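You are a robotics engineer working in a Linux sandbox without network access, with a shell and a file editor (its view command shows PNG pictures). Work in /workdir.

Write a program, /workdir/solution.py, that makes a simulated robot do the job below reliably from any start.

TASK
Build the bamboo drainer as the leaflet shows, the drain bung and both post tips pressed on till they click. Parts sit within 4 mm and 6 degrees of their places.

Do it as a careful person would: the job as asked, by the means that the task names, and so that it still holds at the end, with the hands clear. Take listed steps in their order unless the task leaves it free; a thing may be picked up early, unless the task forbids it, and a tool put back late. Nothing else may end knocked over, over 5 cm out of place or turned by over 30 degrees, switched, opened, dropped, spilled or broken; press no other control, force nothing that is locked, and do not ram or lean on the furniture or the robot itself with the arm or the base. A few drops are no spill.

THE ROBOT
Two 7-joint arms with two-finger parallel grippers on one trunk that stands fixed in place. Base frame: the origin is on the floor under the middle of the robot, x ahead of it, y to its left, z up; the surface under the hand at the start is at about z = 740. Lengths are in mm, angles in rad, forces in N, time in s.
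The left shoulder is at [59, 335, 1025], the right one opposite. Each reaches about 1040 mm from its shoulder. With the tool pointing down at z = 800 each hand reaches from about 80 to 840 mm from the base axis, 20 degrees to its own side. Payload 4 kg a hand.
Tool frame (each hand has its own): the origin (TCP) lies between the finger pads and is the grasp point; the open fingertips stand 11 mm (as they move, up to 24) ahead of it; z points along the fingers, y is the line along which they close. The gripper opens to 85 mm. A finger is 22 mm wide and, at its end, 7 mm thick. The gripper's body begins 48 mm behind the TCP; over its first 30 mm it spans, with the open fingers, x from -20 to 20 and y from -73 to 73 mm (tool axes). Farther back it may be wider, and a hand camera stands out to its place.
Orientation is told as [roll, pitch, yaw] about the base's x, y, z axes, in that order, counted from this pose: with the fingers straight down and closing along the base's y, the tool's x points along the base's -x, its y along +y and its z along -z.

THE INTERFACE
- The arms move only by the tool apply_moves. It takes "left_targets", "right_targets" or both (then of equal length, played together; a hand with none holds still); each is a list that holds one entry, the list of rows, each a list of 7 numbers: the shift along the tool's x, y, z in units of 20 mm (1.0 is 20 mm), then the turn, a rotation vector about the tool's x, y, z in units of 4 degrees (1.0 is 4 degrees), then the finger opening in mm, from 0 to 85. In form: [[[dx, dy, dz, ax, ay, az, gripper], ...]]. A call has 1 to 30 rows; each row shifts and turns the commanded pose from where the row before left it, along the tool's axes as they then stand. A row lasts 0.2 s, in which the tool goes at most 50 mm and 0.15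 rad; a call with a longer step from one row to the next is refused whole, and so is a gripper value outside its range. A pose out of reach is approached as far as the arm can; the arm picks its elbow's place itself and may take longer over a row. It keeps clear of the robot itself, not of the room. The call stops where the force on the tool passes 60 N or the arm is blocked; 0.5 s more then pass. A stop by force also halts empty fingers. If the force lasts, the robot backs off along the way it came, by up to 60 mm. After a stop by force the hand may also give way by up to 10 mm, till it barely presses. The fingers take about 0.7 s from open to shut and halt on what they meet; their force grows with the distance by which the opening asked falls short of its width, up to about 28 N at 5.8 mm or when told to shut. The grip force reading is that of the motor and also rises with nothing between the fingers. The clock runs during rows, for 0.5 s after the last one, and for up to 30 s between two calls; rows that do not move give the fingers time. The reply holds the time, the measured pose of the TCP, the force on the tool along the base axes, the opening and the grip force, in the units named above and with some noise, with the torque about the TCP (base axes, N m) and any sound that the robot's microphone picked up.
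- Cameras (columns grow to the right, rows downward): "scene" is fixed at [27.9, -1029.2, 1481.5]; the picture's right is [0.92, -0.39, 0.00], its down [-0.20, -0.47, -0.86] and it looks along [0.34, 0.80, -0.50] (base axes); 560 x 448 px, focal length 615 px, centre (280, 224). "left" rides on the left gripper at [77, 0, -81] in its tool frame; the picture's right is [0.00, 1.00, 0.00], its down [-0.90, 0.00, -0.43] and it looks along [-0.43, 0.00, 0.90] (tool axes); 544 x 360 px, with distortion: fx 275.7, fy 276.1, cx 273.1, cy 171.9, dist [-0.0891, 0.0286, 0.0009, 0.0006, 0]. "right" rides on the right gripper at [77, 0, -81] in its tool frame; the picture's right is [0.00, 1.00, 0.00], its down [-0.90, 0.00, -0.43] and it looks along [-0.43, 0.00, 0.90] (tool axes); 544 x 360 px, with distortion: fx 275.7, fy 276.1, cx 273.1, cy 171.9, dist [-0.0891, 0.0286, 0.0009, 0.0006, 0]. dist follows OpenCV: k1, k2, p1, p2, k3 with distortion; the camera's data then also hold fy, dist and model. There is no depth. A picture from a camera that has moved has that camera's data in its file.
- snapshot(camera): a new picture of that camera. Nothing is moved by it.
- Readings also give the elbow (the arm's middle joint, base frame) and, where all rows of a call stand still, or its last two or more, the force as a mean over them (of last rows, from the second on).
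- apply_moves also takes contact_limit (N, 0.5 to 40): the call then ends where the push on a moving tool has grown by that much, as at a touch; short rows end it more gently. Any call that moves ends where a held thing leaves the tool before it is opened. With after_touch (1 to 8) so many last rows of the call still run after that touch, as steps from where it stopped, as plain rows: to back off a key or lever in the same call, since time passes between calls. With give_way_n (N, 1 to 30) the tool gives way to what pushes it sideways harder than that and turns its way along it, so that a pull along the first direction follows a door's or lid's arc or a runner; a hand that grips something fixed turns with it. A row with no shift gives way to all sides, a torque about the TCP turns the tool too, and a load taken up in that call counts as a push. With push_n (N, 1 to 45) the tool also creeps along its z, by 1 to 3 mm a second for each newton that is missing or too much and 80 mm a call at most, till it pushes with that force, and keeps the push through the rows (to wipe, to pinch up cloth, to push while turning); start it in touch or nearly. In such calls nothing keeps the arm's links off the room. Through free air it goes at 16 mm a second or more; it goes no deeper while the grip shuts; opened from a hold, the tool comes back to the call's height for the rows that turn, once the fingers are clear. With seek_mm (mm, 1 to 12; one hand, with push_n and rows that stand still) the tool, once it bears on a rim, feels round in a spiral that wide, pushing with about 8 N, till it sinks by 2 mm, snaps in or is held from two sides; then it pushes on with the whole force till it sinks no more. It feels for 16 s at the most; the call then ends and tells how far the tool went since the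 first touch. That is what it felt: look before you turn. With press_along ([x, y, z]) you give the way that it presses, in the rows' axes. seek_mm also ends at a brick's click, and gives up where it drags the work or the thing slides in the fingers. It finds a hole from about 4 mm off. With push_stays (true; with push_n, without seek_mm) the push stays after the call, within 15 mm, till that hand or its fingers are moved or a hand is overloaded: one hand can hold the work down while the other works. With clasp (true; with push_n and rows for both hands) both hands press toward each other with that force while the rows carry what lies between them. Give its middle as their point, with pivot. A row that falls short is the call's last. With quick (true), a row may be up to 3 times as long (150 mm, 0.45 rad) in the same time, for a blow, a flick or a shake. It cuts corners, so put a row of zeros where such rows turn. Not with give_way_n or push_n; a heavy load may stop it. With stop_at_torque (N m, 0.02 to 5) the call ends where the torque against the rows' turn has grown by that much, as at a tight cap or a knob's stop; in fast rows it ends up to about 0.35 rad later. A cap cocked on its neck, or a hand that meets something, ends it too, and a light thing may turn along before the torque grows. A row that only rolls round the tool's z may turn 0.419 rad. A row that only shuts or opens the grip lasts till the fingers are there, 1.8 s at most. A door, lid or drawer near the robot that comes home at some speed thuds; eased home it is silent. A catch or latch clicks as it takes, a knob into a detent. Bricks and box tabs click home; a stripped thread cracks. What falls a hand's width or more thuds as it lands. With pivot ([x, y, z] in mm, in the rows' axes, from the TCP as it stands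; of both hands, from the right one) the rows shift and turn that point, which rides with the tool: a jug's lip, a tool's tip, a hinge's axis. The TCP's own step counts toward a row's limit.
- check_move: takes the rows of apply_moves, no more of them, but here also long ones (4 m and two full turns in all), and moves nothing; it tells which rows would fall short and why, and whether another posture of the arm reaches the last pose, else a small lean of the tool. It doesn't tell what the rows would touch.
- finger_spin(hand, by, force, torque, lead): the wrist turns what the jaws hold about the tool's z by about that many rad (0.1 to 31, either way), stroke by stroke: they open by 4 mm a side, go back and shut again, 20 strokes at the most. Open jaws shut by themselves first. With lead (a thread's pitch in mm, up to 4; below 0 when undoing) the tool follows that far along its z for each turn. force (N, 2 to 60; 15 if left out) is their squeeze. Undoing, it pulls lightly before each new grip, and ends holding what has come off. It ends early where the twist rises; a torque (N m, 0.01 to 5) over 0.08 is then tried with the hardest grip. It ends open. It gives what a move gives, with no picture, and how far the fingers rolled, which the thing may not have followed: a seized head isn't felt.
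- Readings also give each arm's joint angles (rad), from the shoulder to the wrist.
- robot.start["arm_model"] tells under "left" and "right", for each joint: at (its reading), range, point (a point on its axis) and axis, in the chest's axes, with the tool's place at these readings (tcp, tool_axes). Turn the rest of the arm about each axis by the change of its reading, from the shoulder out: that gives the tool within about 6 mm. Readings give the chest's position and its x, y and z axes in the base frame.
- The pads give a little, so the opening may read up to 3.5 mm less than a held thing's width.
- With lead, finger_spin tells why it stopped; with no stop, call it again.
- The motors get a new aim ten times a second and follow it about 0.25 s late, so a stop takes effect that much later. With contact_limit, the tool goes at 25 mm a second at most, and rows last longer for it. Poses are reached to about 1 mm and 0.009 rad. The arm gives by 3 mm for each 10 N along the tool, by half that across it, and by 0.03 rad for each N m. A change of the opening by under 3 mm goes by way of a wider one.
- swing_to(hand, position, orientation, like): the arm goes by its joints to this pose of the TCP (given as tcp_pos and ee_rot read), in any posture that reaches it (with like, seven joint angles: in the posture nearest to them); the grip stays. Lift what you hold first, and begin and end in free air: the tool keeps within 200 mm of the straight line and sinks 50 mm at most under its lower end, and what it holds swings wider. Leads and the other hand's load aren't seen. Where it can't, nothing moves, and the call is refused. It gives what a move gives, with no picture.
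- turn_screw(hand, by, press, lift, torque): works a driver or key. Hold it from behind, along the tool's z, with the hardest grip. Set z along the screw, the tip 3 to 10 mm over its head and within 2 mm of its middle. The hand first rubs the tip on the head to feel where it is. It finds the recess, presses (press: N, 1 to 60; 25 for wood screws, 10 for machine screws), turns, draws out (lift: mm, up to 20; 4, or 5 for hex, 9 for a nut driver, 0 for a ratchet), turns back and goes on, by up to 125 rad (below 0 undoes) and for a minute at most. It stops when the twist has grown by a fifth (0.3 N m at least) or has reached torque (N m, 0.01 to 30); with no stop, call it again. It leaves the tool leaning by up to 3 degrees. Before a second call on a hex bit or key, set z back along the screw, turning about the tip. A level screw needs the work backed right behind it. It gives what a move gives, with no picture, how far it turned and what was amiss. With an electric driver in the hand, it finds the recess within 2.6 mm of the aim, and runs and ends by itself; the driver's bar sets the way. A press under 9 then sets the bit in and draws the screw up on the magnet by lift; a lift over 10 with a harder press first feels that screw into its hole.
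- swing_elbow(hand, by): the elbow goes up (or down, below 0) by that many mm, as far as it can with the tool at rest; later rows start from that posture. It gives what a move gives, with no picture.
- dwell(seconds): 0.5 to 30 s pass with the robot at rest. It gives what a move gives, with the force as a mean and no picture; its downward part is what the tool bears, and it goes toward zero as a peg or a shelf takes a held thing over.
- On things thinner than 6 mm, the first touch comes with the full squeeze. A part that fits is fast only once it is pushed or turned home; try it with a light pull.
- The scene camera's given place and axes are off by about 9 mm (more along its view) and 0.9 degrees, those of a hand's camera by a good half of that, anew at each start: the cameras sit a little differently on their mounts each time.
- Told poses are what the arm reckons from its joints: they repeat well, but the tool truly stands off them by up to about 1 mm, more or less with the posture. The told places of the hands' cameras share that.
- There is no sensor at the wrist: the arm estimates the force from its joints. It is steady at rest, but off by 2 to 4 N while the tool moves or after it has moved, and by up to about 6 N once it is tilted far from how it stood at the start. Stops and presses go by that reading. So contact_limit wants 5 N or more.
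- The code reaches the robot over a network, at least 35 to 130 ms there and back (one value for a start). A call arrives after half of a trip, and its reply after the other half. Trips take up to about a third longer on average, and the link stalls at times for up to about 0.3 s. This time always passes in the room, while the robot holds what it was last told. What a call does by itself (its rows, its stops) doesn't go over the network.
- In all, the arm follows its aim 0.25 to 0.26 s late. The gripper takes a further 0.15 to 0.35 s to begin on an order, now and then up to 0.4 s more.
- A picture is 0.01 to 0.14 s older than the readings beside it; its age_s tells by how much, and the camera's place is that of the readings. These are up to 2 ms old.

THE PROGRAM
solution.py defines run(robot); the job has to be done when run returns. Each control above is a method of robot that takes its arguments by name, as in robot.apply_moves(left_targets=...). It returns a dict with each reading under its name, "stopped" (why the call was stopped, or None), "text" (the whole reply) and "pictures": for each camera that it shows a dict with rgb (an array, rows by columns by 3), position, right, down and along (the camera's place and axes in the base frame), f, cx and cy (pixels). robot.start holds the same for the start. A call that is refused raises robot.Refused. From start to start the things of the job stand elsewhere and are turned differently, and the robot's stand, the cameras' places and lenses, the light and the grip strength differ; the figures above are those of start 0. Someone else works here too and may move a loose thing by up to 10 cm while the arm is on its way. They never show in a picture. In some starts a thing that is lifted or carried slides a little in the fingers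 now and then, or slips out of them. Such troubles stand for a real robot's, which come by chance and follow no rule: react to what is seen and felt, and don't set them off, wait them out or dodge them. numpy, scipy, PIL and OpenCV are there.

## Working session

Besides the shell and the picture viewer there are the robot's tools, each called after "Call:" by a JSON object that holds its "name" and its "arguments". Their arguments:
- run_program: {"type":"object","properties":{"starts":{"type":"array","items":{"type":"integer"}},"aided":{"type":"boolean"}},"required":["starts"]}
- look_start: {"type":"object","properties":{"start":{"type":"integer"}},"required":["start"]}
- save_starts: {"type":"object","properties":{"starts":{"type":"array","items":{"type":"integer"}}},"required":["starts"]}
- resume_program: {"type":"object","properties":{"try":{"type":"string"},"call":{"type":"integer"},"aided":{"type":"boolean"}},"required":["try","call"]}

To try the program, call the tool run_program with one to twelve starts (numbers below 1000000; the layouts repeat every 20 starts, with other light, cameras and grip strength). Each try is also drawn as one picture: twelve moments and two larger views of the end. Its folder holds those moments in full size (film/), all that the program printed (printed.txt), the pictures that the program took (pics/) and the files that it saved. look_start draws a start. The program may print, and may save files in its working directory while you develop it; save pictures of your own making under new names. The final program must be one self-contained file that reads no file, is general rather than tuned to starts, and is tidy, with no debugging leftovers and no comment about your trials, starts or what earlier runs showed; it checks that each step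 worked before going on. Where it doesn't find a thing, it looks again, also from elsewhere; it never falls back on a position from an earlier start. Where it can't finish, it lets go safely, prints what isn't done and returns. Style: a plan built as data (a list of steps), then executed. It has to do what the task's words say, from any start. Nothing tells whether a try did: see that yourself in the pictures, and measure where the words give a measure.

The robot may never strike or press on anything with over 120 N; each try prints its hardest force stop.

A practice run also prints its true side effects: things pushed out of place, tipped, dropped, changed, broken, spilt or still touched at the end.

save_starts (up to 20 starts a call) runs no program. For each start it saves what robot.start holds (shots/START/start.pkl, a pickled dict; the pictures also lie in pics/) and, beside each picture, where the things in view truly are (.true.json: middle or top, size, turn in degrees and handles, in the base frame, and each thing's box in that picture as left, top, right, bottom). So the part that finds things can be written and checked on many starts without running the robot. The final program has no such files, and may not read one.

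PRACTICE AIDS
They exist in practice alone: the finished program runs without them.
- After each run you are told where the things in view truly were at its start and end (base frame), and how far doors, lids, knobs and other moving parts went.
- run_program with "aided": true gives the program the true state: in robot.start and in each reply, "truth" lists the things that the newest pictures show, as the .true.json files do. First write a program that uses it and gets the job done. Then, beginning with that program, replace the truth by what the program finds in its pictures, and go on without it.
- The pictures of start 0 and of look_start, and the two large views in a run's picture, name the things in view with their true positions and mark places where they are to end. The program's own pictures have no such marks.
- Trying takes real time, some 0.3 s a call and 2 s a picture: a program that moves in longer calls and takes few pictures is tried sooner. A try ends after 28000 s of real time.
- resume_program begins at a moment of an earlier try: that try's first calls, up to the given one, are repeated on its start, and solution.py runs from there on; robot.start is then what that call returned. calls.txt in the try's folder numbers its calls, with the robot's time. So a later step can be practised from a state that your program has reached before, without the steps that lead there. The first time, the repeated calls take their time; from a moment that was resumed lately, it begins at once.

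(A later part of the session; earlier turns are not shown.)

```bash
cd /workdir && cat src/f_plan.py
```

```text
# ---------------------------------------------------------------- the plan

@dataclass(frozen=True)
class Step:
    """Set a part of this kind on its host, with its foot at this place in the host's frame."""
    name: str
    kind: str
    host: str
    seat: tuple


RAILS = ["cup-side rail", "other rail"]
PLAN = [
    Step("drain bung", "bung", "base", (*DRAIN, FLOOR)),
    *[Step(rail, "rail", "base", (*at, FLOOR)) for rail, at in zip(RAILS, RAIL_SEATS)],
    *[Step(f"peg {i} of the {rail}", "peg", rail, (x, 0, 0)) for rail in RAILS for i, x in enumerate(PEG_HOLES, 1)],
    Step("cup", "cup", "base", (*RING, FLOOR)),
    Step("divider", "divider", "cup", (0, 0, 4)),
    *[Step(f"post {i}", "post", "base", (*at, FLOOR)) for i, at in enumerate(SOCKETS, 1)],
    *[Step(f"tip of post {i}", "tip", f"post {i}", (0, 0, 113)) for i in (1, 2)],
]


# ---------------------------------------------------------------- choosing how to hold a part

JAMMED = 90


def opening_for(width, slack=SLACK):
    return min(width + slack, WIDE_OPEN)


@lru_cache(None)
def finger_faces(opening):
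    return [faces_of(piece) for piece in finger_pieces(opening)]


@lru_cache(None)
def hand_body(opening):
    """Points that fill the fingers, and points that fill the palm, the wrist and the camera."""
    rest = [box((-20, 20), (-38, 38), (-78, -48)), lathe((42, -78), (48, -190), (48, -HAND)),
            box((35, 108), (-24, 24), (-115, -68))]
    return filled(finger_pieces(opening), 8.0), filled(rest, 14.0)


def lowest_finger(tool, width):
    return min(tool(np.concatenate(finger_pieces(opening)))[:, 2].min() for opening in (width, opening_for(width)))


def crowding(tool, opening, clutter):
    """How little room the hand has: 0 is plenty, 30 is next to none, and from JAMMED on it does not fit."""
    fingers, rest = map(tool, hand_body(opening))
    near = tool.inverse()(clutter.near(fingers, 15))
    gap = min((near @ normals.T + offsets).max(1).min(initial=13) for normals, offsets in finger_faces(opening))
    rooms = gap / 13, min(clutter.gaps(rest, 26).min(), rest[:, 2].min() - TABLE) / 26
    return sum(30 * (1 - room) ** 3 for room in rooms) + (JAMMED - 30) * (gap < 0)


def easiest(arm, options, grips, width, clutter, limit, watch=None):
    """Of these poses of a part, the one that suits some grips best and leaves some points in sight, as (cost, pose)."""
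    strains = [max(arm.strain((option @ grip).shifted(rise * Z)) for grip in grips for rise in (0, 110))
               for option in options]
    best = (limit, options[0])
    for i in np.argsort(strains):
        if strains[i] < best[0]:
            tools = [options[i] @ grip for grip in grips]
            hidden = 0 if watch is None else clutter.hides(tools[0](arm.mount.p) + 40 * Z, watch).mean()
            cost = strains[i] + max(crowding(tool, opening_for(width), clutter) for tool in tools) + 2 * hidden
            best = min(best, (cost, options[i]), key=lambda option: option[0])
    return best


def easiest_turn(arm, kind, pose, grasp, clutter, limit=np.inf):
    """Of the poses in which a part looks the same, the one that suits this grasp best, as (cost, pose)."""
    part = PARTS[kind]
    options = [pose @ level(0, 0, 0, yaw) for yaw in np.arange(0, 6.28, part.period or 15 * DEG)]
    return easiest(arm, options, [grasp], part.width, clutter, limit, pose(circle(8, part.depth + 8, n=6)))


def easiest_spot(arm, kind, axes, grasp, width, spots, clutter, limit=np.inf):
    """Where to put a part down that has these axes, but for its yaw, as (cost, pose).

    One that is put down lying needs room for the hand to take it again, leaning over its top."""
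    pose, grips = Pose(R=axes), [grasp]
    bottom = min(pose(bulk(kind))[:, 2].min(), lowest_finger(pose @ grasp, width) - 1.5)
    pose = pose.shifted(-np.r_[pose(middle(kind))[:2], bottom])
    if crowding((pose @ grasp).shifted((TABLE + FLOOR) * Z), opening_for(width), Clutter([])) > limit:
        return limit, pose
    if pose.tilt > 45 * DEG and kind != "rail":
        leaning = Pose(pose(PARTS[kind].top * Z), facing(pose.heading, 50 * DEG))
        grips.append(pose.inverse() @ leaning @ Pose(-20 * Z))
    options = [level(*spot, yaw) @ pose for spot in spots for yaw in np.r_[0:360:30] * DEG]
    roomy = [option for option in options if clutter.gaps(option(bulk(kind)[::23]), 8).min() == 8]
    return easiest(arm, roomy or options, grips, width, clutter, limit)


def grasps(kind):
    """The ways to hold an upright part, as (cost, the tool's pose in the part's frame), the plainest first."""
    part, found = PARTS[kind], []
    height = (part.low + part.top) / 2
    twists = np.r_[0:90:15] * DEG if kind == "divider" else [np.pi / 2 * (kind != "rail")]
    offsets = (0, -20, 20, -40, 40, -60, 60) if kind == "rail" else [0]
    for lean, twist, offset, lift in product(np.r_[-21:22:7] * DEG, twists, offsets, (0, 6)):
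        pads = Pose((offset, 0, height + lift + 9 * abs(lean)), facing(twist, lean))
        tool = pads @ Pose((0, 0, height - part.low - reach_of_fingers(part.width)))
        found.append((12 * abs(lean) + abs(offset) / 30 + lift, tool))
    return sorted(found, key=lambda grasp: grasp[0])


def choose_grasp(arms, kind, pose, seat, clutter):
    """The arm and the tool's pose with which a part is best taken from its pose to its seat."""
    lowest, choice = np.inf, None
    for (cost, grasp), arm in product(grasps(kind), arms):
        cost += 0.3 * arms.index(arm)
        if cost < lowest:
            taking, turned = easiest_turn(arm, kind, pose, grasp, clutter, lowest - cost)
            cost += taking + easiest_turn(arm, kind, seat, grasp, clutter, lowest - cost - taking + 0.01)[0]
            if cost < lowest:
                lowest, choice = cost, (arm, turned @ grasp)
    dbg("  grasp", kind, choice[0].name, lowest, choice[1].p, choice[0].angles(choice[1]) / DEG)  # dbg
    return choice


def side_grasps(kind, pose, leans):
    """The ways to close the fingers across a fallen part, as (cost, the tool's pose)."""
    fallen, bed = FALLEN[kind], max(pose(bulk(kind))[:, 2].min(), TABLE)
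    length, across = Z, unit(np.cross(Z, pose.R[:, 2]))
    if kind == "rail":
        length, across = X, min(pose.R.T[1:], key=lambda axis: abs(axis[2]))
    lines = circle(1, 0, n=8)[:4] if pose.tilt > 165 * DEG else [across]
    pinches = [(line, fallen.bite) for line in lines]
    if kind == "tip" and abs(pose.R[2, 2]) < 0.2:
        pinches.append((np.cross(across, Z), -4))       # by its flat ends
    for (line, bite), side, roll, lean, hold in product(pinches, (-1, 1), fallen.rolls, leans, fallen.holds):
        ahead = unit(np.cross(Z, side * line))
        axes = np.c_[ahead, side * line, np.cross(ahead, side * line)] @ turn(roll * DEG * X)
        pads = Pose(pose(hold * length + middle(kind) * (1 - length)), axes @ turn(lean * Y))
        tool = pads @ Pose((bite - reach_of_fingers(fallen.width)) * Z)
        lift = max(bed + 1.5 - lowest_finger(tool, fallen.width), 0)
        yield abs(hold - fallen.holds[0]) / 10 + abs(roll) / 3, tool.shifted(lift * axes[:, 2] / axes[2, 2])


def takings(arms, kind, lying, clutter, leans=np.r_[-60:61:7.5] * DEG):
    """The ways to take a fallen part, as (cost, arm, its pose, the tool's pose), the easiest first."""
    fallen, found = FALLEN[kind], []
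    for pose in [lying, end_for_end(kind, lying)][:1 + fallen.reversible]:
        for cost, tool in side_grasps(kind, pose, leans):
            cost += crowding(tool, opening_for(fallen.width, fallen.slack), clutter)
            found += [(cost + max(arm.strain(tool), arm.strain(tool.shifted(80 * Z))), arm, pose, tool) for arm in arms]
    return sorted(found, key=lambda taking: taking[0])


def pushes(arms, kind, lying, clutter):
    """The ways to push a lying part by one end, as (cost, arm, the shut tool's poses along the way).

    The cost includes that of taking the part from where it gets to."""
    fallen = FALLEN[kind]
    core = bulk(kind)[::5] * (1 - 10 / fallen.width * (X + Y))
    for pose, far, aside in product((lying, end_for_end(kind, lying)), (25, 50, 75, 100), (0, -1, 1)):
        end = level(*pose.p + (fallen.width / 2 - fallen.bite) * Z, pose.heading)
        shifts = [end.R @ (far, aside * by, 0) for by in np.arange(far / 3)]
        free = [shift for shift in shifts if clutter.gaps(pose(core) + shift, 5).min() > 4]
        if free and clutter.gaps(pose(core) + np.linspace(0, free[-1], 5)[1:, None], 5).min() > 2.5:
            taking = takings(arms, kind, lying.shifted(free[-1]), clutter, [0])[0][0]
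            for offset, side, lean in product((0, -3, 3, -6.5, 6.5), (-1, 1), np.r_[-15:16:15] * DEG):
                tool = end @ Pose((-7, offset, 0), facing(side * np.pi / 2, lean)) @ Pose(-reach_of_fingers(0) * Z)
                stops = [tool.shifted(by) for by in (-8 * end.R[:, 0], 0, free[-1] / 2, free[-1])]
                cost = taking + abs(offset) * 2 + max(crowding(stop, 0, clutter) for stop in stops) ** 2 / JAMMED
                yield from ((cost + max(map(arm.strain, stops)), arm, stops) for arm in arms)


def turnings(kind, pose, tool):
    """The axes that a fallen part in this grasp may be put down with, as (cost, axes): upright, or on the way there."""
    fallen, tilt = FALLEN[kind], pose.tilt / DEG
    if tilt > 165:
        hinge, goals = tool.R[:, 1], [(0, 100), (0, 260), (15, 180)]
    else:
        stays = min(fallen.tilts, key=lambda rest: abs(rest - tilt))
        hinge, goals = unit(np.cross(pose.R[:, 2], Z)), [(0, 0), (2, min(fallen.settles, tilt)), (15, stays)]
    return [(cost, turn((tilt - goal) * DEG * hinge) @ pose.R) for cost, goal in goals]


def easiest_turning(ways, kind, width, spots, clutter):
    """Of ways to take a part, as (cost, arm, its pose, the tool's pose), the one to put it down best with.

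    Gives that arm and those poses, and the tool's pose for putting the part down."""
    plans = [(cost + more, arm, pose, tool, axes)
             for cost, arm, pose, tool in ways for more, axes in turnings(kind, pose, tool)]
    lowest, choice = np.inf, None
    for cost, arm, pose, tool, axes in sorted(plans, key=lambda plan: plan[0]):
        grasp = pose.inverse() @ tool
        if cost < lowest - 1 and (Pose(R=axes) @ grasp).tilt > 112 * DEG:
            putting, goal = easiest_spot(arm, kind, axes, grasp, width, spots, clutter, lowest - cost + 0.01)
            if cost + putting < lowest:
                lowest, choice = cost + putting, (arm, pose, tool, goal @ grasp)
    if not choice:
        raise Trouble(f"there is no way to put the {kind} down")
    dbg("  turning", kind, choice[0].name, lowest, *[x for t in choice[2:] for x in (t.p.round(), (choice[0].angles(t) / DEG).round())])  # dbg
    return choice
```

```bash
cd /workdir && cat src/g_job.py
```

```text
# ---------------------------------------------------------------- the things on the table

LOOSE = {"base": 1, "rack": 1, "leaflet": 1, "rail": 2, "cup": 1, "divider": 1, "tip": 2, "bung": 1}
SEEN = 0.45                 # the share of a thing's outline that has to lie on edges
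KIT_RADIUS = 520            # things farther than this from the base belong to other kits
MOVED = 135                 # how far from its place a part that someone has moved may reach
OVERVIEW = TABLE + 340
LOOKOUTS = [(330, 320), (560, 320), (560, 70), (330, 70)]


def sure(kind):
    return PARTS[kind].sure if kind in PARTS else SEEN


class Thing:
    """A thing whose pose follows its host: another thing, an arm, or None for the table."""

    def __init__(self, kind, pose, host=None):
        self.kind, self.host = kind, host
        self.lost, self.hard_to_see, self.balks = False, False, 0
        self.pose = pose

    @property
    def pose(self):
        return self.host.pose @ self.local if self.host else self.local

    @pose.setter
    def pose(self, pose):
        self.local = self.host.pose.inverse() @ pose if self.host else pose

    @property
    def shape(self):
        return (SEATED if isinstance(self.host, Thing) else ANYWHERE)[self.kind]

    @property
    def cloud(self):
        return self.pose(bulk(self.kind))

    @property
    def centre(self):
        return self.pose(middle(self.kind)) if self.kind in PARTS else self.pose.p

    def move(self, change):
        """Changes its pose, together with that of what it sits in."""
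        if self.host:
            self.host.move(change)
        else:
            self.local = change @ self.local

    def hand_to(self, host):
        pose, self.host = self.pose, host
        self.pose = pose


class Bench:
    """Knows where the things are, and moves the hands among them."""

    def __init__(self, robot):
        self.arms = [Arm(robot, "right"), Arm(robot, "left")]
        self.things, self.just_seen, self.vain_searches = [], [], 0
        self.ground = np.zeros((0, 3))      # places on the table amid the kit

    @property
    def arm(self):
        """The arm that is at work."""
        return self.arms[0]

    @property
    def held(self):
        return next((thing for thing in self.things if thing.host is self.arm), None)

    @property
    def loose(self):
        return [thing for thing in self.things if thing.kind in PARTS and not thing.host]

    @property
    def base(self):
        return self.of_kind("base")[0]

    def of_kind(self, kind):
        return [thing for thing in self.things if thing.kind == kind]

    def clutter(self, *but, fenced=False):
        """The things whose places are known, but for these. A fence stands for the neighbouring kits."""
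        def counts(thing):
            return not isinstance(thing, Thing) or not thing.lost and counts(thing.host)

        clouds = [thing.cloud for thing in self.things if thing not in but and counts(thing)]
        if fenced:
            sides = self.ground[:, 1].min() - 100, self.ground[:, 1].max() + 90
            clouds.append(box(np.r_[150:880:12], sides, TABLE + np.r_[0:150:12]))
        return Clutter(clouds)

    # ---- moving

    def floor(self, pose):
        """A height over the loose parts that someone may have moved, unseen, under the hand in this pose."""
        loose = self.loose
        if self.held:
            load = (pose @ self.held.local)(bulk(self.held.kind)[::7])
            loose = [thing for thing in loose
                     if thing not in self.just_seen and np.hypot(*(load - thing.centre).T[:2]).min() < MOVED]
        return TABLE + 15 + max([PARTS[thing.kind].top for thing in loose] + [35])

    def safe_heights(self, poses, floors, opening):
        """The heights to which these poses must be raised to keep hand and load clear, and over these floors."""
        arm, held = self.arm, self.held
        load = [held.local(bulk(held.kind))] if held else []
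        body = np.concatenate([*hand_body(round(max(arm.opening, opening))), *load])[::2]
        clutter = self.clutter(held)
        for pose, floor in zip(poses, floors):
            pose = pose.raised(pose.p[2] + floor - pose(body)[:, 2].min())
            while pose.p[2] < OVERVIEW and clutter.gaps(pose(body), 18).min() < 18:
                pose = pose.shifted(8 * Z)
            yield pose.p[2]

    def travel(self, goal, opening=None):
        """Takes the hand to a pose, and no higher than the way needs, so that its load has not far to fall."""
        arm, way = self.arm, self.arm.way(goal, 20)
        opening = arm.asked if opening is None or self.held else opening
        floors = [self.floor(pose) if len(way) > 3 else TABLE for pose in way]
        needs = np.array(list(self.safe_heights(way, floors, opening)))
        ramps = 35 * np.maximum(np.abs(np.r_[:len(way)] - np.c_[:len(way)]) - 1, 0)
        way = [arm.nearest(pose.raised(z)) for pose, z in zip(way, (needs - ramps).max(1))]
        dbg("   travel z", (needs - ramps).max(1).round() - TABLE, "j", arm.reading("joint angles"))  # dbg
        if way[0].p[2] > arm.pose.p[2] + 3:
            arm.go(way[0])
        arm.asked = opening
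        arm.go_along([arm.pose, *way[1:]])
        if np.linalg.norm(arm.pose.p - goal.p) > 4:
            arm.go(goal, 5, contact_limit=TOUCH)

    def park(self):
        arm = self.arm
        aside = Pose((380, arm.side * 560, OVERVIEW), facing(arm.side * 70 * DEG))
        try:
            self.travel(aside)
        except Trouble:
            if arm.pose.p[2] < OVERVIEW - 100:
                raise
        if flat(arm.pose.p - aside.p) > 15 or np.abs(arm.reading("joint angles") - ELBOW_UP).max() > 1.3:
            arm.swing(aside)

    def use(self, arm):
        if arm is not self.arm:
            self.park()
            self.arms.reverse()
        if arm.tangled:
            self.park()

    # ---- looking

    def look_from(self, x, y, z, twist=20, back=0):
        """A picture with the hand over a place, or so far back from it, as near as the arm gets."""
        arm = self.arm
        yaw = arm.side * max(arm.side * arm.bearing(Pose((x, y, z), DOWN)) + twist * DEG, 0)
        out = level(x, y, 0, yaw)(-back * X)[:2] - arm.shoulder[:2]
        pose = Pose((*arm.shoulder[:2] + unit(out) * np.clip(flat(out), 170, 620), z), facing(yaw))
        self.travel(pose.raised(*self.safe_heights([pose], [TABLE + 155], WIDE_OPEN)), WIDE_OPEN)
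        return arm.look()

    def look_round(self, shift=0):
        return [self.look_from(x - shift, self.arm.side * (y - shift), OVERVIEW) for x, y in LOOKOUTS]

    def look_over(self, place, height):
        """Pictures of a place from three sides. They also tell whether the base was nudged."""
        if not self.held:
            self.use(self.arms[int(self.arm.side * place[1] < -120)])
        views = [self.look_from(*place[:2], TABLE + height, twist, 60) for twist in (20, 135, 250)]
        if flat(place - self.base.pose.p) < 160:
            self.refit(self.base, views)
        return views

    def calibrate_arm(self):
        """Fits the hand camera's mount to pictures of the base; gives the pictures and the base's pose."""
        arm, marks = self.arm, SHAPES["base"][1:]
        for shift in (0, 40, 80):
            views = self.look_round(shift)
            arm.mount = rough_mount(views, arm.mount)
            for base, _ in find_standing("base", remounted(views, arm.mount)):
                views += [self.look_from(*(base.p[:2] - (40, 0)), TABLE + height, twist)
                          for height, twist in ((250, 30), (250, 115), (250, 200), (170, 200), (170, 115), (170, 30))]
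                mount, (base,) = calibrate(views, [(marks, base)], arm.mount)
                rails = find_standing("rail", remounted(views, mount))[:2]
                rails = [(SHAPES["rail"], pose.shifted((base.p[2] - TABLE) * Z)) for pose, fit in rails if fit > 0.55]
                mount, (base, *_) = calibrate(views, [(marks, base)] + rails, mount)
                quality = refine(remounted(views, mount), marks, base, ON_TABLE)[1]
                dbg("calibrated", arm.name, quality, mount.p, base.p, base.yaw / DEG, len(rails))  # dbg
                if quality > 0.7:
                    arm.mount = mount
                    return views[:6], base
        raise Trouble("the drainer's base was not found")

    def survey(self):
        """Calibrates both hands and finds the whole kit."""
        views, centre = [], None
        for arm in self.arms[::-1]:
            self.use(arm)
            seen, base = self.calibrate_arm()
            if centre is None or flat(centre - base.p) > 6:
                views, centre = [], np.r_[base.p[:2], TABLE]
            arm.offset = centre - base.p
            for view in seen:
                view.tool = view.tool.shifted(arm.offset)
            views += remounted(seen, arm.mount)
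        for shift in (40, 40, 80, 80, None):
            self.take_stock(views)
            missing = [kind for kind, count in LOOSE.items() if len(self.of_kind(kind)) < count]
            if not missing:
                break
            if not shift:
                raise Trouble(f"not found: {', '.join(missing)}")
            self.use(self.arms[1])
            views = self.look_round(shift)
        kit = np.concatenate([thing.cloud[:, :2] for thing in self.things if thing.kind != "leaflet"])
        sides, places = ConvexHull(kit).equations, AREA[::4, ::4].reshape(-1, 3) + TABLE * Z
        self.ground = places[(places[:, :2] @ sides[:, :2].T + sides[:, 2]).max(1) < -35]

    def take_stock(self, views):
        for kind, count in LOOSE.items():
            wanted = count - len(self.of_kind(kind))
            for pose in self.discover(kind, views, wanted) if wanted else []:
                thing = Thing(kind, pose)
                riders = [Thing(rider, pose @ Pose(at), thing) for rider, at in RACK_SLOTS if kind == "rack"]
                self.things += [thing, *riders]
            if kind not in PARTS and not self.of_kind(kind):
                break

    def discover(self, kind, views, wanted):
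        """The poses of up to so many new things of a kind. A part that shows only faintly gets a close look."""
        clutter = self.clutter()
        found = find_rack(views, RACK_SLOTS) if kind == "rack" else find_standing(kind, views, clutter)
        if kind not in PARTS:
            return credible(kind, found, clutter, SEEN)[:wanted]
        found = [(pose, quality) for pose, quality in found if flat(pose.p - self.base.pose.p) < KIT_RADIUS]
        plain = credible(kind, found, clutter, sure(kind) + 0.1)[:wanted]
        faint = credible(kind, found, clutter, 0.8 * sure(kind))[len(plain):wanted]
        return plain + [pose for guess in faint for pose in self.confirm(kind, guess)]

    def seen_in_place(self, thing, views):
        return refine(views, thing.shape, thing.pose, (1, 1, 0, 0, 0, 0.01), clutter=self.clutter(thing))[1] > 0.8

    def refit(self, thing, views):
        """Fits a thing near where it should be; tells whether it is seen there."""
        before, clutter, play = thing.pose, self.clutter(thing), (2, 2, 0, 0, 0, 0.02)
        guess, _ = best_of(views, thing.shape, before, around(before, 5, 1, np.r_[-1:2] * DEG), clutter)
        pose, quality = refine(views, thing.shape, before, play, clutter=clutter)
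        other, better = refine(views, thing.shape, guess, play, clutter=clutter)
        if better > quality + 0.05:
            pose, quality = other, better
        note("locate", thing.kind, views[0], pose, before, quality)  # dbg
        if quality >= sure(thing.kind):
            thing.move(pose @ before.inverse())
        return quality >= sure(thing.kind)

    def locate(self, thing, views):
        """Tells whether a thing, or something that sits on it, is seen where it should be; it is lost if not."""
        thing.lost = False
        if not self.refit(thing, views):
            thing.lost = not any(self.seen_in_place(rider, views) for rider in self.things if rider.host is thing)
        return not thing.lost

    def is_there(self, thing, view):
        """Tells whether a thing is where the hand has come for it, and searches for it if not.

        One that the search finds in the same place is taken on trust the next time."""
        trusted, thing.hard_to_see = thing.hard_to_see, False
        if self.locate(thing, [view]) or trusted:
            thing.lost = False
            return True
        last = thing.centre
        self.search(thing)
        thing.hard_to_see = np.linalg.norm(thing.centre - last) < 4
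        return False

    def candidates(self, thing, views, place):
        """Where a lost thing may be, as (pose, quality)."""
        if thing.kind in PARTS:
            return find_fallen(thing.kind, views, place, 165, self.clutter())
        if thing.kind == "rack":
            return find_rack(views, [(rider.kind, rider.local.p) for rider in self.things if rider.host is thing])
        return find_standing(thing.kind, views, self.clutter())

    def confirm(self, kind, guess):
        """Looks closely at what seems to be a part; gives its pose in a list if it is one."""
        if kind not in PARTS:
            return [guess]
        place, clutter = guess(middle(kind)), self.clutter()
        found = find_fallen(kind, self.look_over(place, 170), place, 25, clutter)
        for pose, quality in found: note("fallen", kind, None, pose, pose, quality)  # dbg
        return credible(kind, found, clutter, sure(kind) + 0.1)

    def search(self, thing):
        """Finds a thing again: moved along with what it sits in, near where it was, or anywhere amid the kit."""
        dbg(" SEARCH", thing.kind, thing.pose.p)  # dbg
        last = thing.centre
        if thing.host:
            self.search(thing.host)
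            thing.lost = flat(thing.centre - last) < 3
            if not thing.lost:
                return
        views = self.look_over(last, 260)
        if (thing.host or thing.kind not in PARTS) and self.locate(thing, views):
            return
        low, high = self.ground.min(0), self.ground.max(0)
        others = box((low[0] + 60, high[0] - 60), np.linspace(low[1], high[1], 4), [TABLE])
        for place in [last, *sorted(others, key=lambda place: flat(place - last))]:
            views = views if place is last else self.look_over(place, 260)
            found = self.candidates(thing, views, place)
            for guess in credible(thing.kind, found, self.clutter(), 0.8 * sure(thing.kind))[:2]:
                for pose in self.confirm(thing.kind, guess):
                    thing.host, thing.local, thing.lost = None, pose, False
                    return
        self.vain_searches += 1
        raise Trouble(f"the {thing.kind} was not found again")

    def measure_held(self, view, way=Z, pivot=PADS):
        """Fits the held part's pose in the fingers, where it may have slid along a way and tipped about a pivot."""
        arm, thing, views = self.arm, self.held, []
        if arm.opening < PARTS[thing.kind].width - 4:
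            raise Trouble(f"the {thing.kind} slipped out of the fingers")
        pose, quality = fit_held([view.in_tool_frame()], thing.kind, thing.local)
        note("held", thing.kind, view, view.tool @ pose, thing.pose, quality, view.tool @ PADS)  # dbg
        if quality < SEEN:
            for rise in (40, 25):
                arm.rise(rise)
                views.append(arm.look().in_tool_frame())
            pose, quality = fit_slid(views, thing.kind, thing.local, way, pivot)
            note("slid", thing.kind, view, arm.pose @ pose, thing.pose, quality, arm.pose @ PADS)  # dbg
            arm.go(view.tool, 5, contact_limit=TOUCH)
        if quality >= SEEN:
            thing.local = pose

    # ---- taking and putting down

    def free_spots(self, thing, count=8):
        """The places amid the kit, on the table or the base's floor, that have the most room."""
        on_base = (np.abs(self.base.pose.inverse()(self.ground)[:, :2]) < (150, 100)).all(1)
        places, spots = self.ground + FLOOR * on_base[:, None] * Z, []
        room = np.minimum(self.clutter(thing).gaps(places + 5 * Z, 80),
                          np.linalg.norm(places - self.base.pose((*DRAIN, FLOOR)), axis=1) - 13)
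        while len(spots) < count and (not spots or room.max() > 25):
            spots.append(places[room.argmax()])
            room[np.linalg.norm(places - spots[-1], axis=1) < 60] = 0
        return spots

    def reach_for(self, thing, arm, tool, opening):
        """Brings the tool to this pose at a part, as a close look corrects it; gives it, or None if the part is gone."""
        grasp = thing.pose.inverse() @ tool
        clear = thing.cloud[:, 2].max() - tool(np.concatenate(finger_pieces(opening)))[:, 2].min()
        self.use(arm)
        self.travel(tool.shifted((clear + 27) * Z), opening)
        view = arm.look()
        if not self.is_there(thing, view):
            return None
        self.just_seen = [other for other in self.loose if self.seen_in_place(other, [view])]
        tool, thing.lost = thing.pose @ grasp, True     # till the fingers have it, they may push it away
        arm.go(tool.shifted((clear + 4) * Z), 5, contact_limit=TOUCH)
        if arm.feel(tool, 5):
            arm.ease()
            if np.linalg.norm(arm.pose.p - tool.p) > 6:
                arm.shunned.append(tool)
                raise Trouble(f"the fingers did not get down to the {thing.kind}")
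        return tool

    def pick(self, thing, arm, tool, width, slack=SLACK):
        """Takes a part with the tool in this pose; tells whether the part was still there."""
        tool = self.reach_for(thing, arm, tool, opening_for(width, slack))
        if not tool:
            return False
        arm.grip(0)
        miss = tool.inverse() @ arm.pose
        dbg("   shut", arm.opening, arm.reading("finger_force"), "miss", miss.p, "force", arm.reading("contact_force"))  # dbg
        if abs(arm.opening - width) > 3.5:
            arm.shunned.append(tool)
            raise Trouble(f"the fingers shut to {arm.opening:.0f} mm on the {thing.kind}")
        miss = Pose(miss.p * (1, 0, 1), turn(Rotation.from_matrix(miss.R).as_rotvec() * Y))
        thing.host, thing.local, thing.lost = arm, (tool @ miss).inverse() @ thing.pose, False
        return True

    def let_go(self, host=None):
        arm, thing = self.arm, self.held
        thing.hand_to(host)
        arm.grip(opening_for(round(arm.opening)))
        if not host:
            arm.go(arm.pose @ Pose(-35 * Z), 4)
        arm.rise(max(thing.cloud[:, 2].max() - lowest_finger(arm.pose, arm.opening), 0) + 22)

    def put_down(self):
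        """Puts the held part down upright, or else in a pose from which that is easier."""
        arm, held = self.arm, self.held
        held.lost = True
        arm.rise(30, TABLE + 160)
        *_, tool = easiest_turning([(0, arm, held.pose, arm.pose)], held.kind, round(arm.opening),
                                   self.free_spots(held), self.clutter(fenced=True))
        self.travel(tool.shifted(25 * Z))
        arm.feel(tool.shifted(-4 * Z), 1.5)
        arm.ease()
        dbg("   put down", arm.pose.p - tool.p, held.pose.tilt / DEG, arm.reading("contact_force"))  # dbg
        self.let_go()

    def lower_and_let_go(self):
        self.arm.feel(self.arm.pose.shifted((TABLE - self.arm.pose.p[2]) * Z), 4)
        self.arm.ease()
        self.let_go()

    def push(self, thing, arm, stops):
        """Pushes a part along with the shut fingers."""
        start = self.reach_for(thing, arm, stops[0], 0.0)
        if start:
            arm.follow([start.shifted(stop.p - stops[0].p) for stop in stops], contact_limit=TOUCH)
            shift = arm.pose.p - start.p
            dbg("   pushed", shift, arm.reading("contact_force"))  # dbg
            thing.pose = thing.pose.shifted(shift)
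            arm.go(arm.pose.shifted(30 * Z - 6 * unit(shift)), 5)

    def turn_over(self, thing):
        """Brings a fallen part nearer to upright, or first pushes it to where the fingers have room."""
        fallen, clutter = FALLEN[thing.kind], self.clutter(thing, fenced=True)
        ways = takings(self.arms, thing.kind, thing.pose, clutter)
        if ways[0][0] > JAMMED and fallen.pushable and abs(thing.pose.tilt / DEG - 90) < 20:
            helpful = [push for push in pushes(self.arms, thing.kind, thing.pose, clutter) if push[0] + 10 < ways[0][0]]
            dbg("  push", ways[0][0], min([999] + [push[0] for push in helpful]))  # dbg
            if helpful:
                self.push(thing, *min(helpful, key=lambda push: push[0])[1:])
                return
        arm, thing.pose, tool, _ = easiest_turning(ways, thing.kind, fallen.width, self.free_spots(thing), clutter)
        if self.pick(thing, arm, tool, fallen.width, fallen.slack):
            self.put_down()

    def back_off(self):
        """Gets the hand free after something went wrong; tells whether it has lost its part."""
        arm, held = self.arm, self.held
        with suppress(Trouble):
            arm.ease()
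            if not held and arm.asked < arm.opening + 2:
                arm.grip(arm.opening + 12)
            arm.rise(50, TABLE + 200)
        dropped = held and arm.opening < PARTS[held.kind].width - 4
        if dropped:
            held.hand_to(None)
            held.lost = True
        if arm.pose.tilt < 155 * DEG:
            with suppress(Trouble):
                arm.go(arm.nearest(Pose(arm.pose.p, facing(arm.angles(arm.pose)[2])).raised(TABLE + 220)))
        return dropped

    def withdraw(self):
        """Puts down what the hand still holds, and takes the hand away."""
        for action in (self.put_down, self.put_down, self.lower_and_let_go):
            try:
                if self.held:
                    action()
            except Trouble:
                self.back_off()
        with suppress(Trouble):
            self.park()


# ---------------------------------------------------------------- building

class Job(Bench):
    def __init__(self, robot):
        super().__init__(robot)
        self.built = {}

    def host(self, step):
        return self.base if step.host == "base" else self.built[step.host]

    def seat(self, step):
        """Where the step's part belongs. A round host passes on the turn of the base."""
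        host = self.host(step)
        return level(*host.pose(step.seat), (host if host.kind == "rail" else self.base).pose.yaw)

    def miss(self, thing, step):
        """The part's pose as seen from its seat."""
        return self.seat(step).inverse() @ thing.pose

    def fetch(self, thing, step):
        """Does what comes next to get a part upright into a hand; tells whether it is there now."""
        if thing.lost:
            if self.held:
                self.put_down()
            self.search(thing)
        if not self.held and thing.pose.tilt > 8 * DEG:
            self.turn_over(thing)
        elif not self.held:
            arm, tool = choose_grasp(self.arms, thing.kind, thing.pose, self.seat(step), self.clutter(thing))
            if self.pick(thing, arm, tool, PARTS[thing.kind].width):
                arm.rise(30)
        return self.held is thing

    def line_up(self, thing, step):
        """Brings the held part over its seat and measures both; gives the tool's pose for the seated part."""
        arm, host = self.arm, self.host(step)
        for _ in range(4):
            turned = easiest_turn(arm, thing.kind, self.seat(step), thing.local.inverse(), self.clutter(thing))[1]
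            spin = self.seat(step).inverse() @ turned
            self.travel((turned @ thing.local.inverse()).shifted((PARTS[thing.kind].depth + 28) * Z))
            view = arm.look()
            self.measure_held(view)
            if self.is_there(host, view) and flat(self.miss(thing, step).p) < 10 and thing.pose.tilt < 6 * DEG:
                return self.seat(step) @ spin @ thing.local.inverse()
        raise Trouble(f"the {thing.kind} did not come over its place")

    def insert(self, thing, step):
        arm, part = self.arm, PARTS[thing.kind]
        arm.clicks = 0
        seated, home = self.line_up(thing, step), 4.5 if part.clicks else 3
        for height in (part.depth + 10, part.depth + 3, -3):
            if arm.feel(seated.shifted(height * Z), 4 if height > 0 else 2):
                break
        dbg("   down", self.miss(thing, step).p, arm.reading("contact_force"))  # dbg
        sank = arm.press(12, seek_mm=4) if self.miss(thing, step).p[2] > home else arm.press(12)
        height = self.miss(thing, step).p[2]
        dbg("   in", self.miss(thing, step).p, arm.reading("contact_force"))  # dbg
        if height > home and not sank and not (part.clicks and arm.clicks):
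            arm.shunned.append(seated)
            arm.rise(part.depth + 20 - height)
            if abs(height - part.depth) < 8:
                # It bore on the rim, which tells how far it stands out of the fingers.
                thing.pose = thing.pose.shifted((part.depth - height) * Z)
                self.measure_held(arm.look(), X, Pose(thing.local.p))
            thing.balks += 1
            thing.lost = thing.balks % 2 == 0       # to be put down and taken anew
            raise Trouble(f"the {thing.kind} did not go in")
        for force, options in ((16, {"seek_mm": 4}), (20, {})):
            if part.clicks and not arm.clicks:
                arm.press(force, **options)

    def press_on_top(self, thing):
        """Presses a part home with the shut fingertips."""
        arm = self.arm
        touch = Pose(thing.pose(PARTS[thing.kind].top * Z), arm.pose.R) @ Pose(-reach_of_fingers(0) * Z)
        self.travel(touch.shifted(22 * Z))
        arm.grip(0)
        arm.feel(touch.shifted(-3 * Z), 2)
        for force in (25, 40):
            if not arm.clicks:
                arm.press(force)
        arm.rise(25)
        arm.grip(opening_for(PARTS[thing.kind].width))

    def misfit(self, thing, step, views):
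        """How far the pictures show a part over its seat, or turned on it; endless if they don't show it there."""
        part, seat, clutter = PARTS[thing.kind], self.seat(step), self.clutter(thing)
        yaws = np.r_[-45:45:3] * DEG if thing.kind == "divider" else [0]
        sway = 4.5 * (thing.kind == "tip")      # a post has play in its socket
        poses = [pose.shifted(z * Z) for pose in around(seat, sway, 1.5, yaws) for z in range(min(part.depth, 22) + 2)]
        fits = [refine(views, thing.shape, guess, (0.5, 0.5, 1.5, 0.01, 0.01, 0.02), clutter=clutter)
                for guess in (seat, best_of(views, thing.shape, seat, poses, clutter)[0])]
        pose, quality = fits[fits[1][1] > fits[0][1] + 0.1]
        note("sits", thing.kind, views[0], pose, seat, quality)  # dbg
        miss = seat.inverse() @ pose
        if quality < (0.7 if len(views) == 1 else 0.55) or flat(miss.p) > 3 + sway or miss.tilt > 5 * DEG:
            return np.inf
        thing.pose = pose
        return max(miss.p[2], 40 * abs(miss.yaw) * bool(part.period))

    def check(self, thing, step):
        """Sees that a part is home, and presses on one that has not clicked yet."""
        arm, part = self.arm, PARTS[thing.kind]
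        misfit = self.misfit(thing, step, [arm.look()])
        if part.clicks and arm.clicks:
            return
        if misfit > 3 or thing.lost:
            misfit = self.misfit(thing, step, self.look_over(self.seat(step).p, 190))
        if part.clicks and misfit < part.depth:
            self.arm.clicks, thing.lost = 0, False
            self.press_on_top(thing)
            if self.arm.clicks:
                return
            misfit = self.misfit(thing, step, self.look_over(self.seat(step).p, 190))
        thing.lost = np.isinf(misfit)
        if misfit > (1.2 if part.clicks else 3):
            thing.hand_to(None)
            raise Trouble(f"the {thing.kind} does not sit in its place")

    def carry_out(self, step):
        dbg("STEP", step.name)  # dbg
        host = self.host(step)
        thing = min((thing for thing in self.of_kind(step.kind) if thing not in self.built.values()),
                    key=lambda thing: flat(thing.centre - self.seat(step).p))
        for _ in range(16):
            try:
                if thing.host is not host:
                    if not self.fetch(thing, step):
                        continue
                    self.insert(thing, step)
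                    self.let_go(host)
                self.check(thing, step)
                self.built[step.name], thing.lost = thing, False
                return
            except Trouble as why:
                print(f"{step.name}: {why}")
                dbg("TROUBLE", why)  # dbg
                if self.back_off() and flat(self.miss(thing, step).p) < 15:
                    thing.hand_to(host)     # it may have dropped into its place
                for other in self.things:
                    other.lost = other.lost and other is thing
                if self.vain_searches > 1:
                    break
        raise Trouble(f"the {step.name} could not be fitted")


def run(robot):
    job = Job(robot)
    try:
        job.survey()
        for step in PLAN:
            if dev_skip(job, step): continue  # dbg
            job.carry_out(step)
    except Trouble as why:
        print(f"Stopped: {why}. Not done: {', '.join(step.name for step in PLAN if step.name not in job.built)}.")
    checkpoint(job)  # dbg
    job.withdraw()
```

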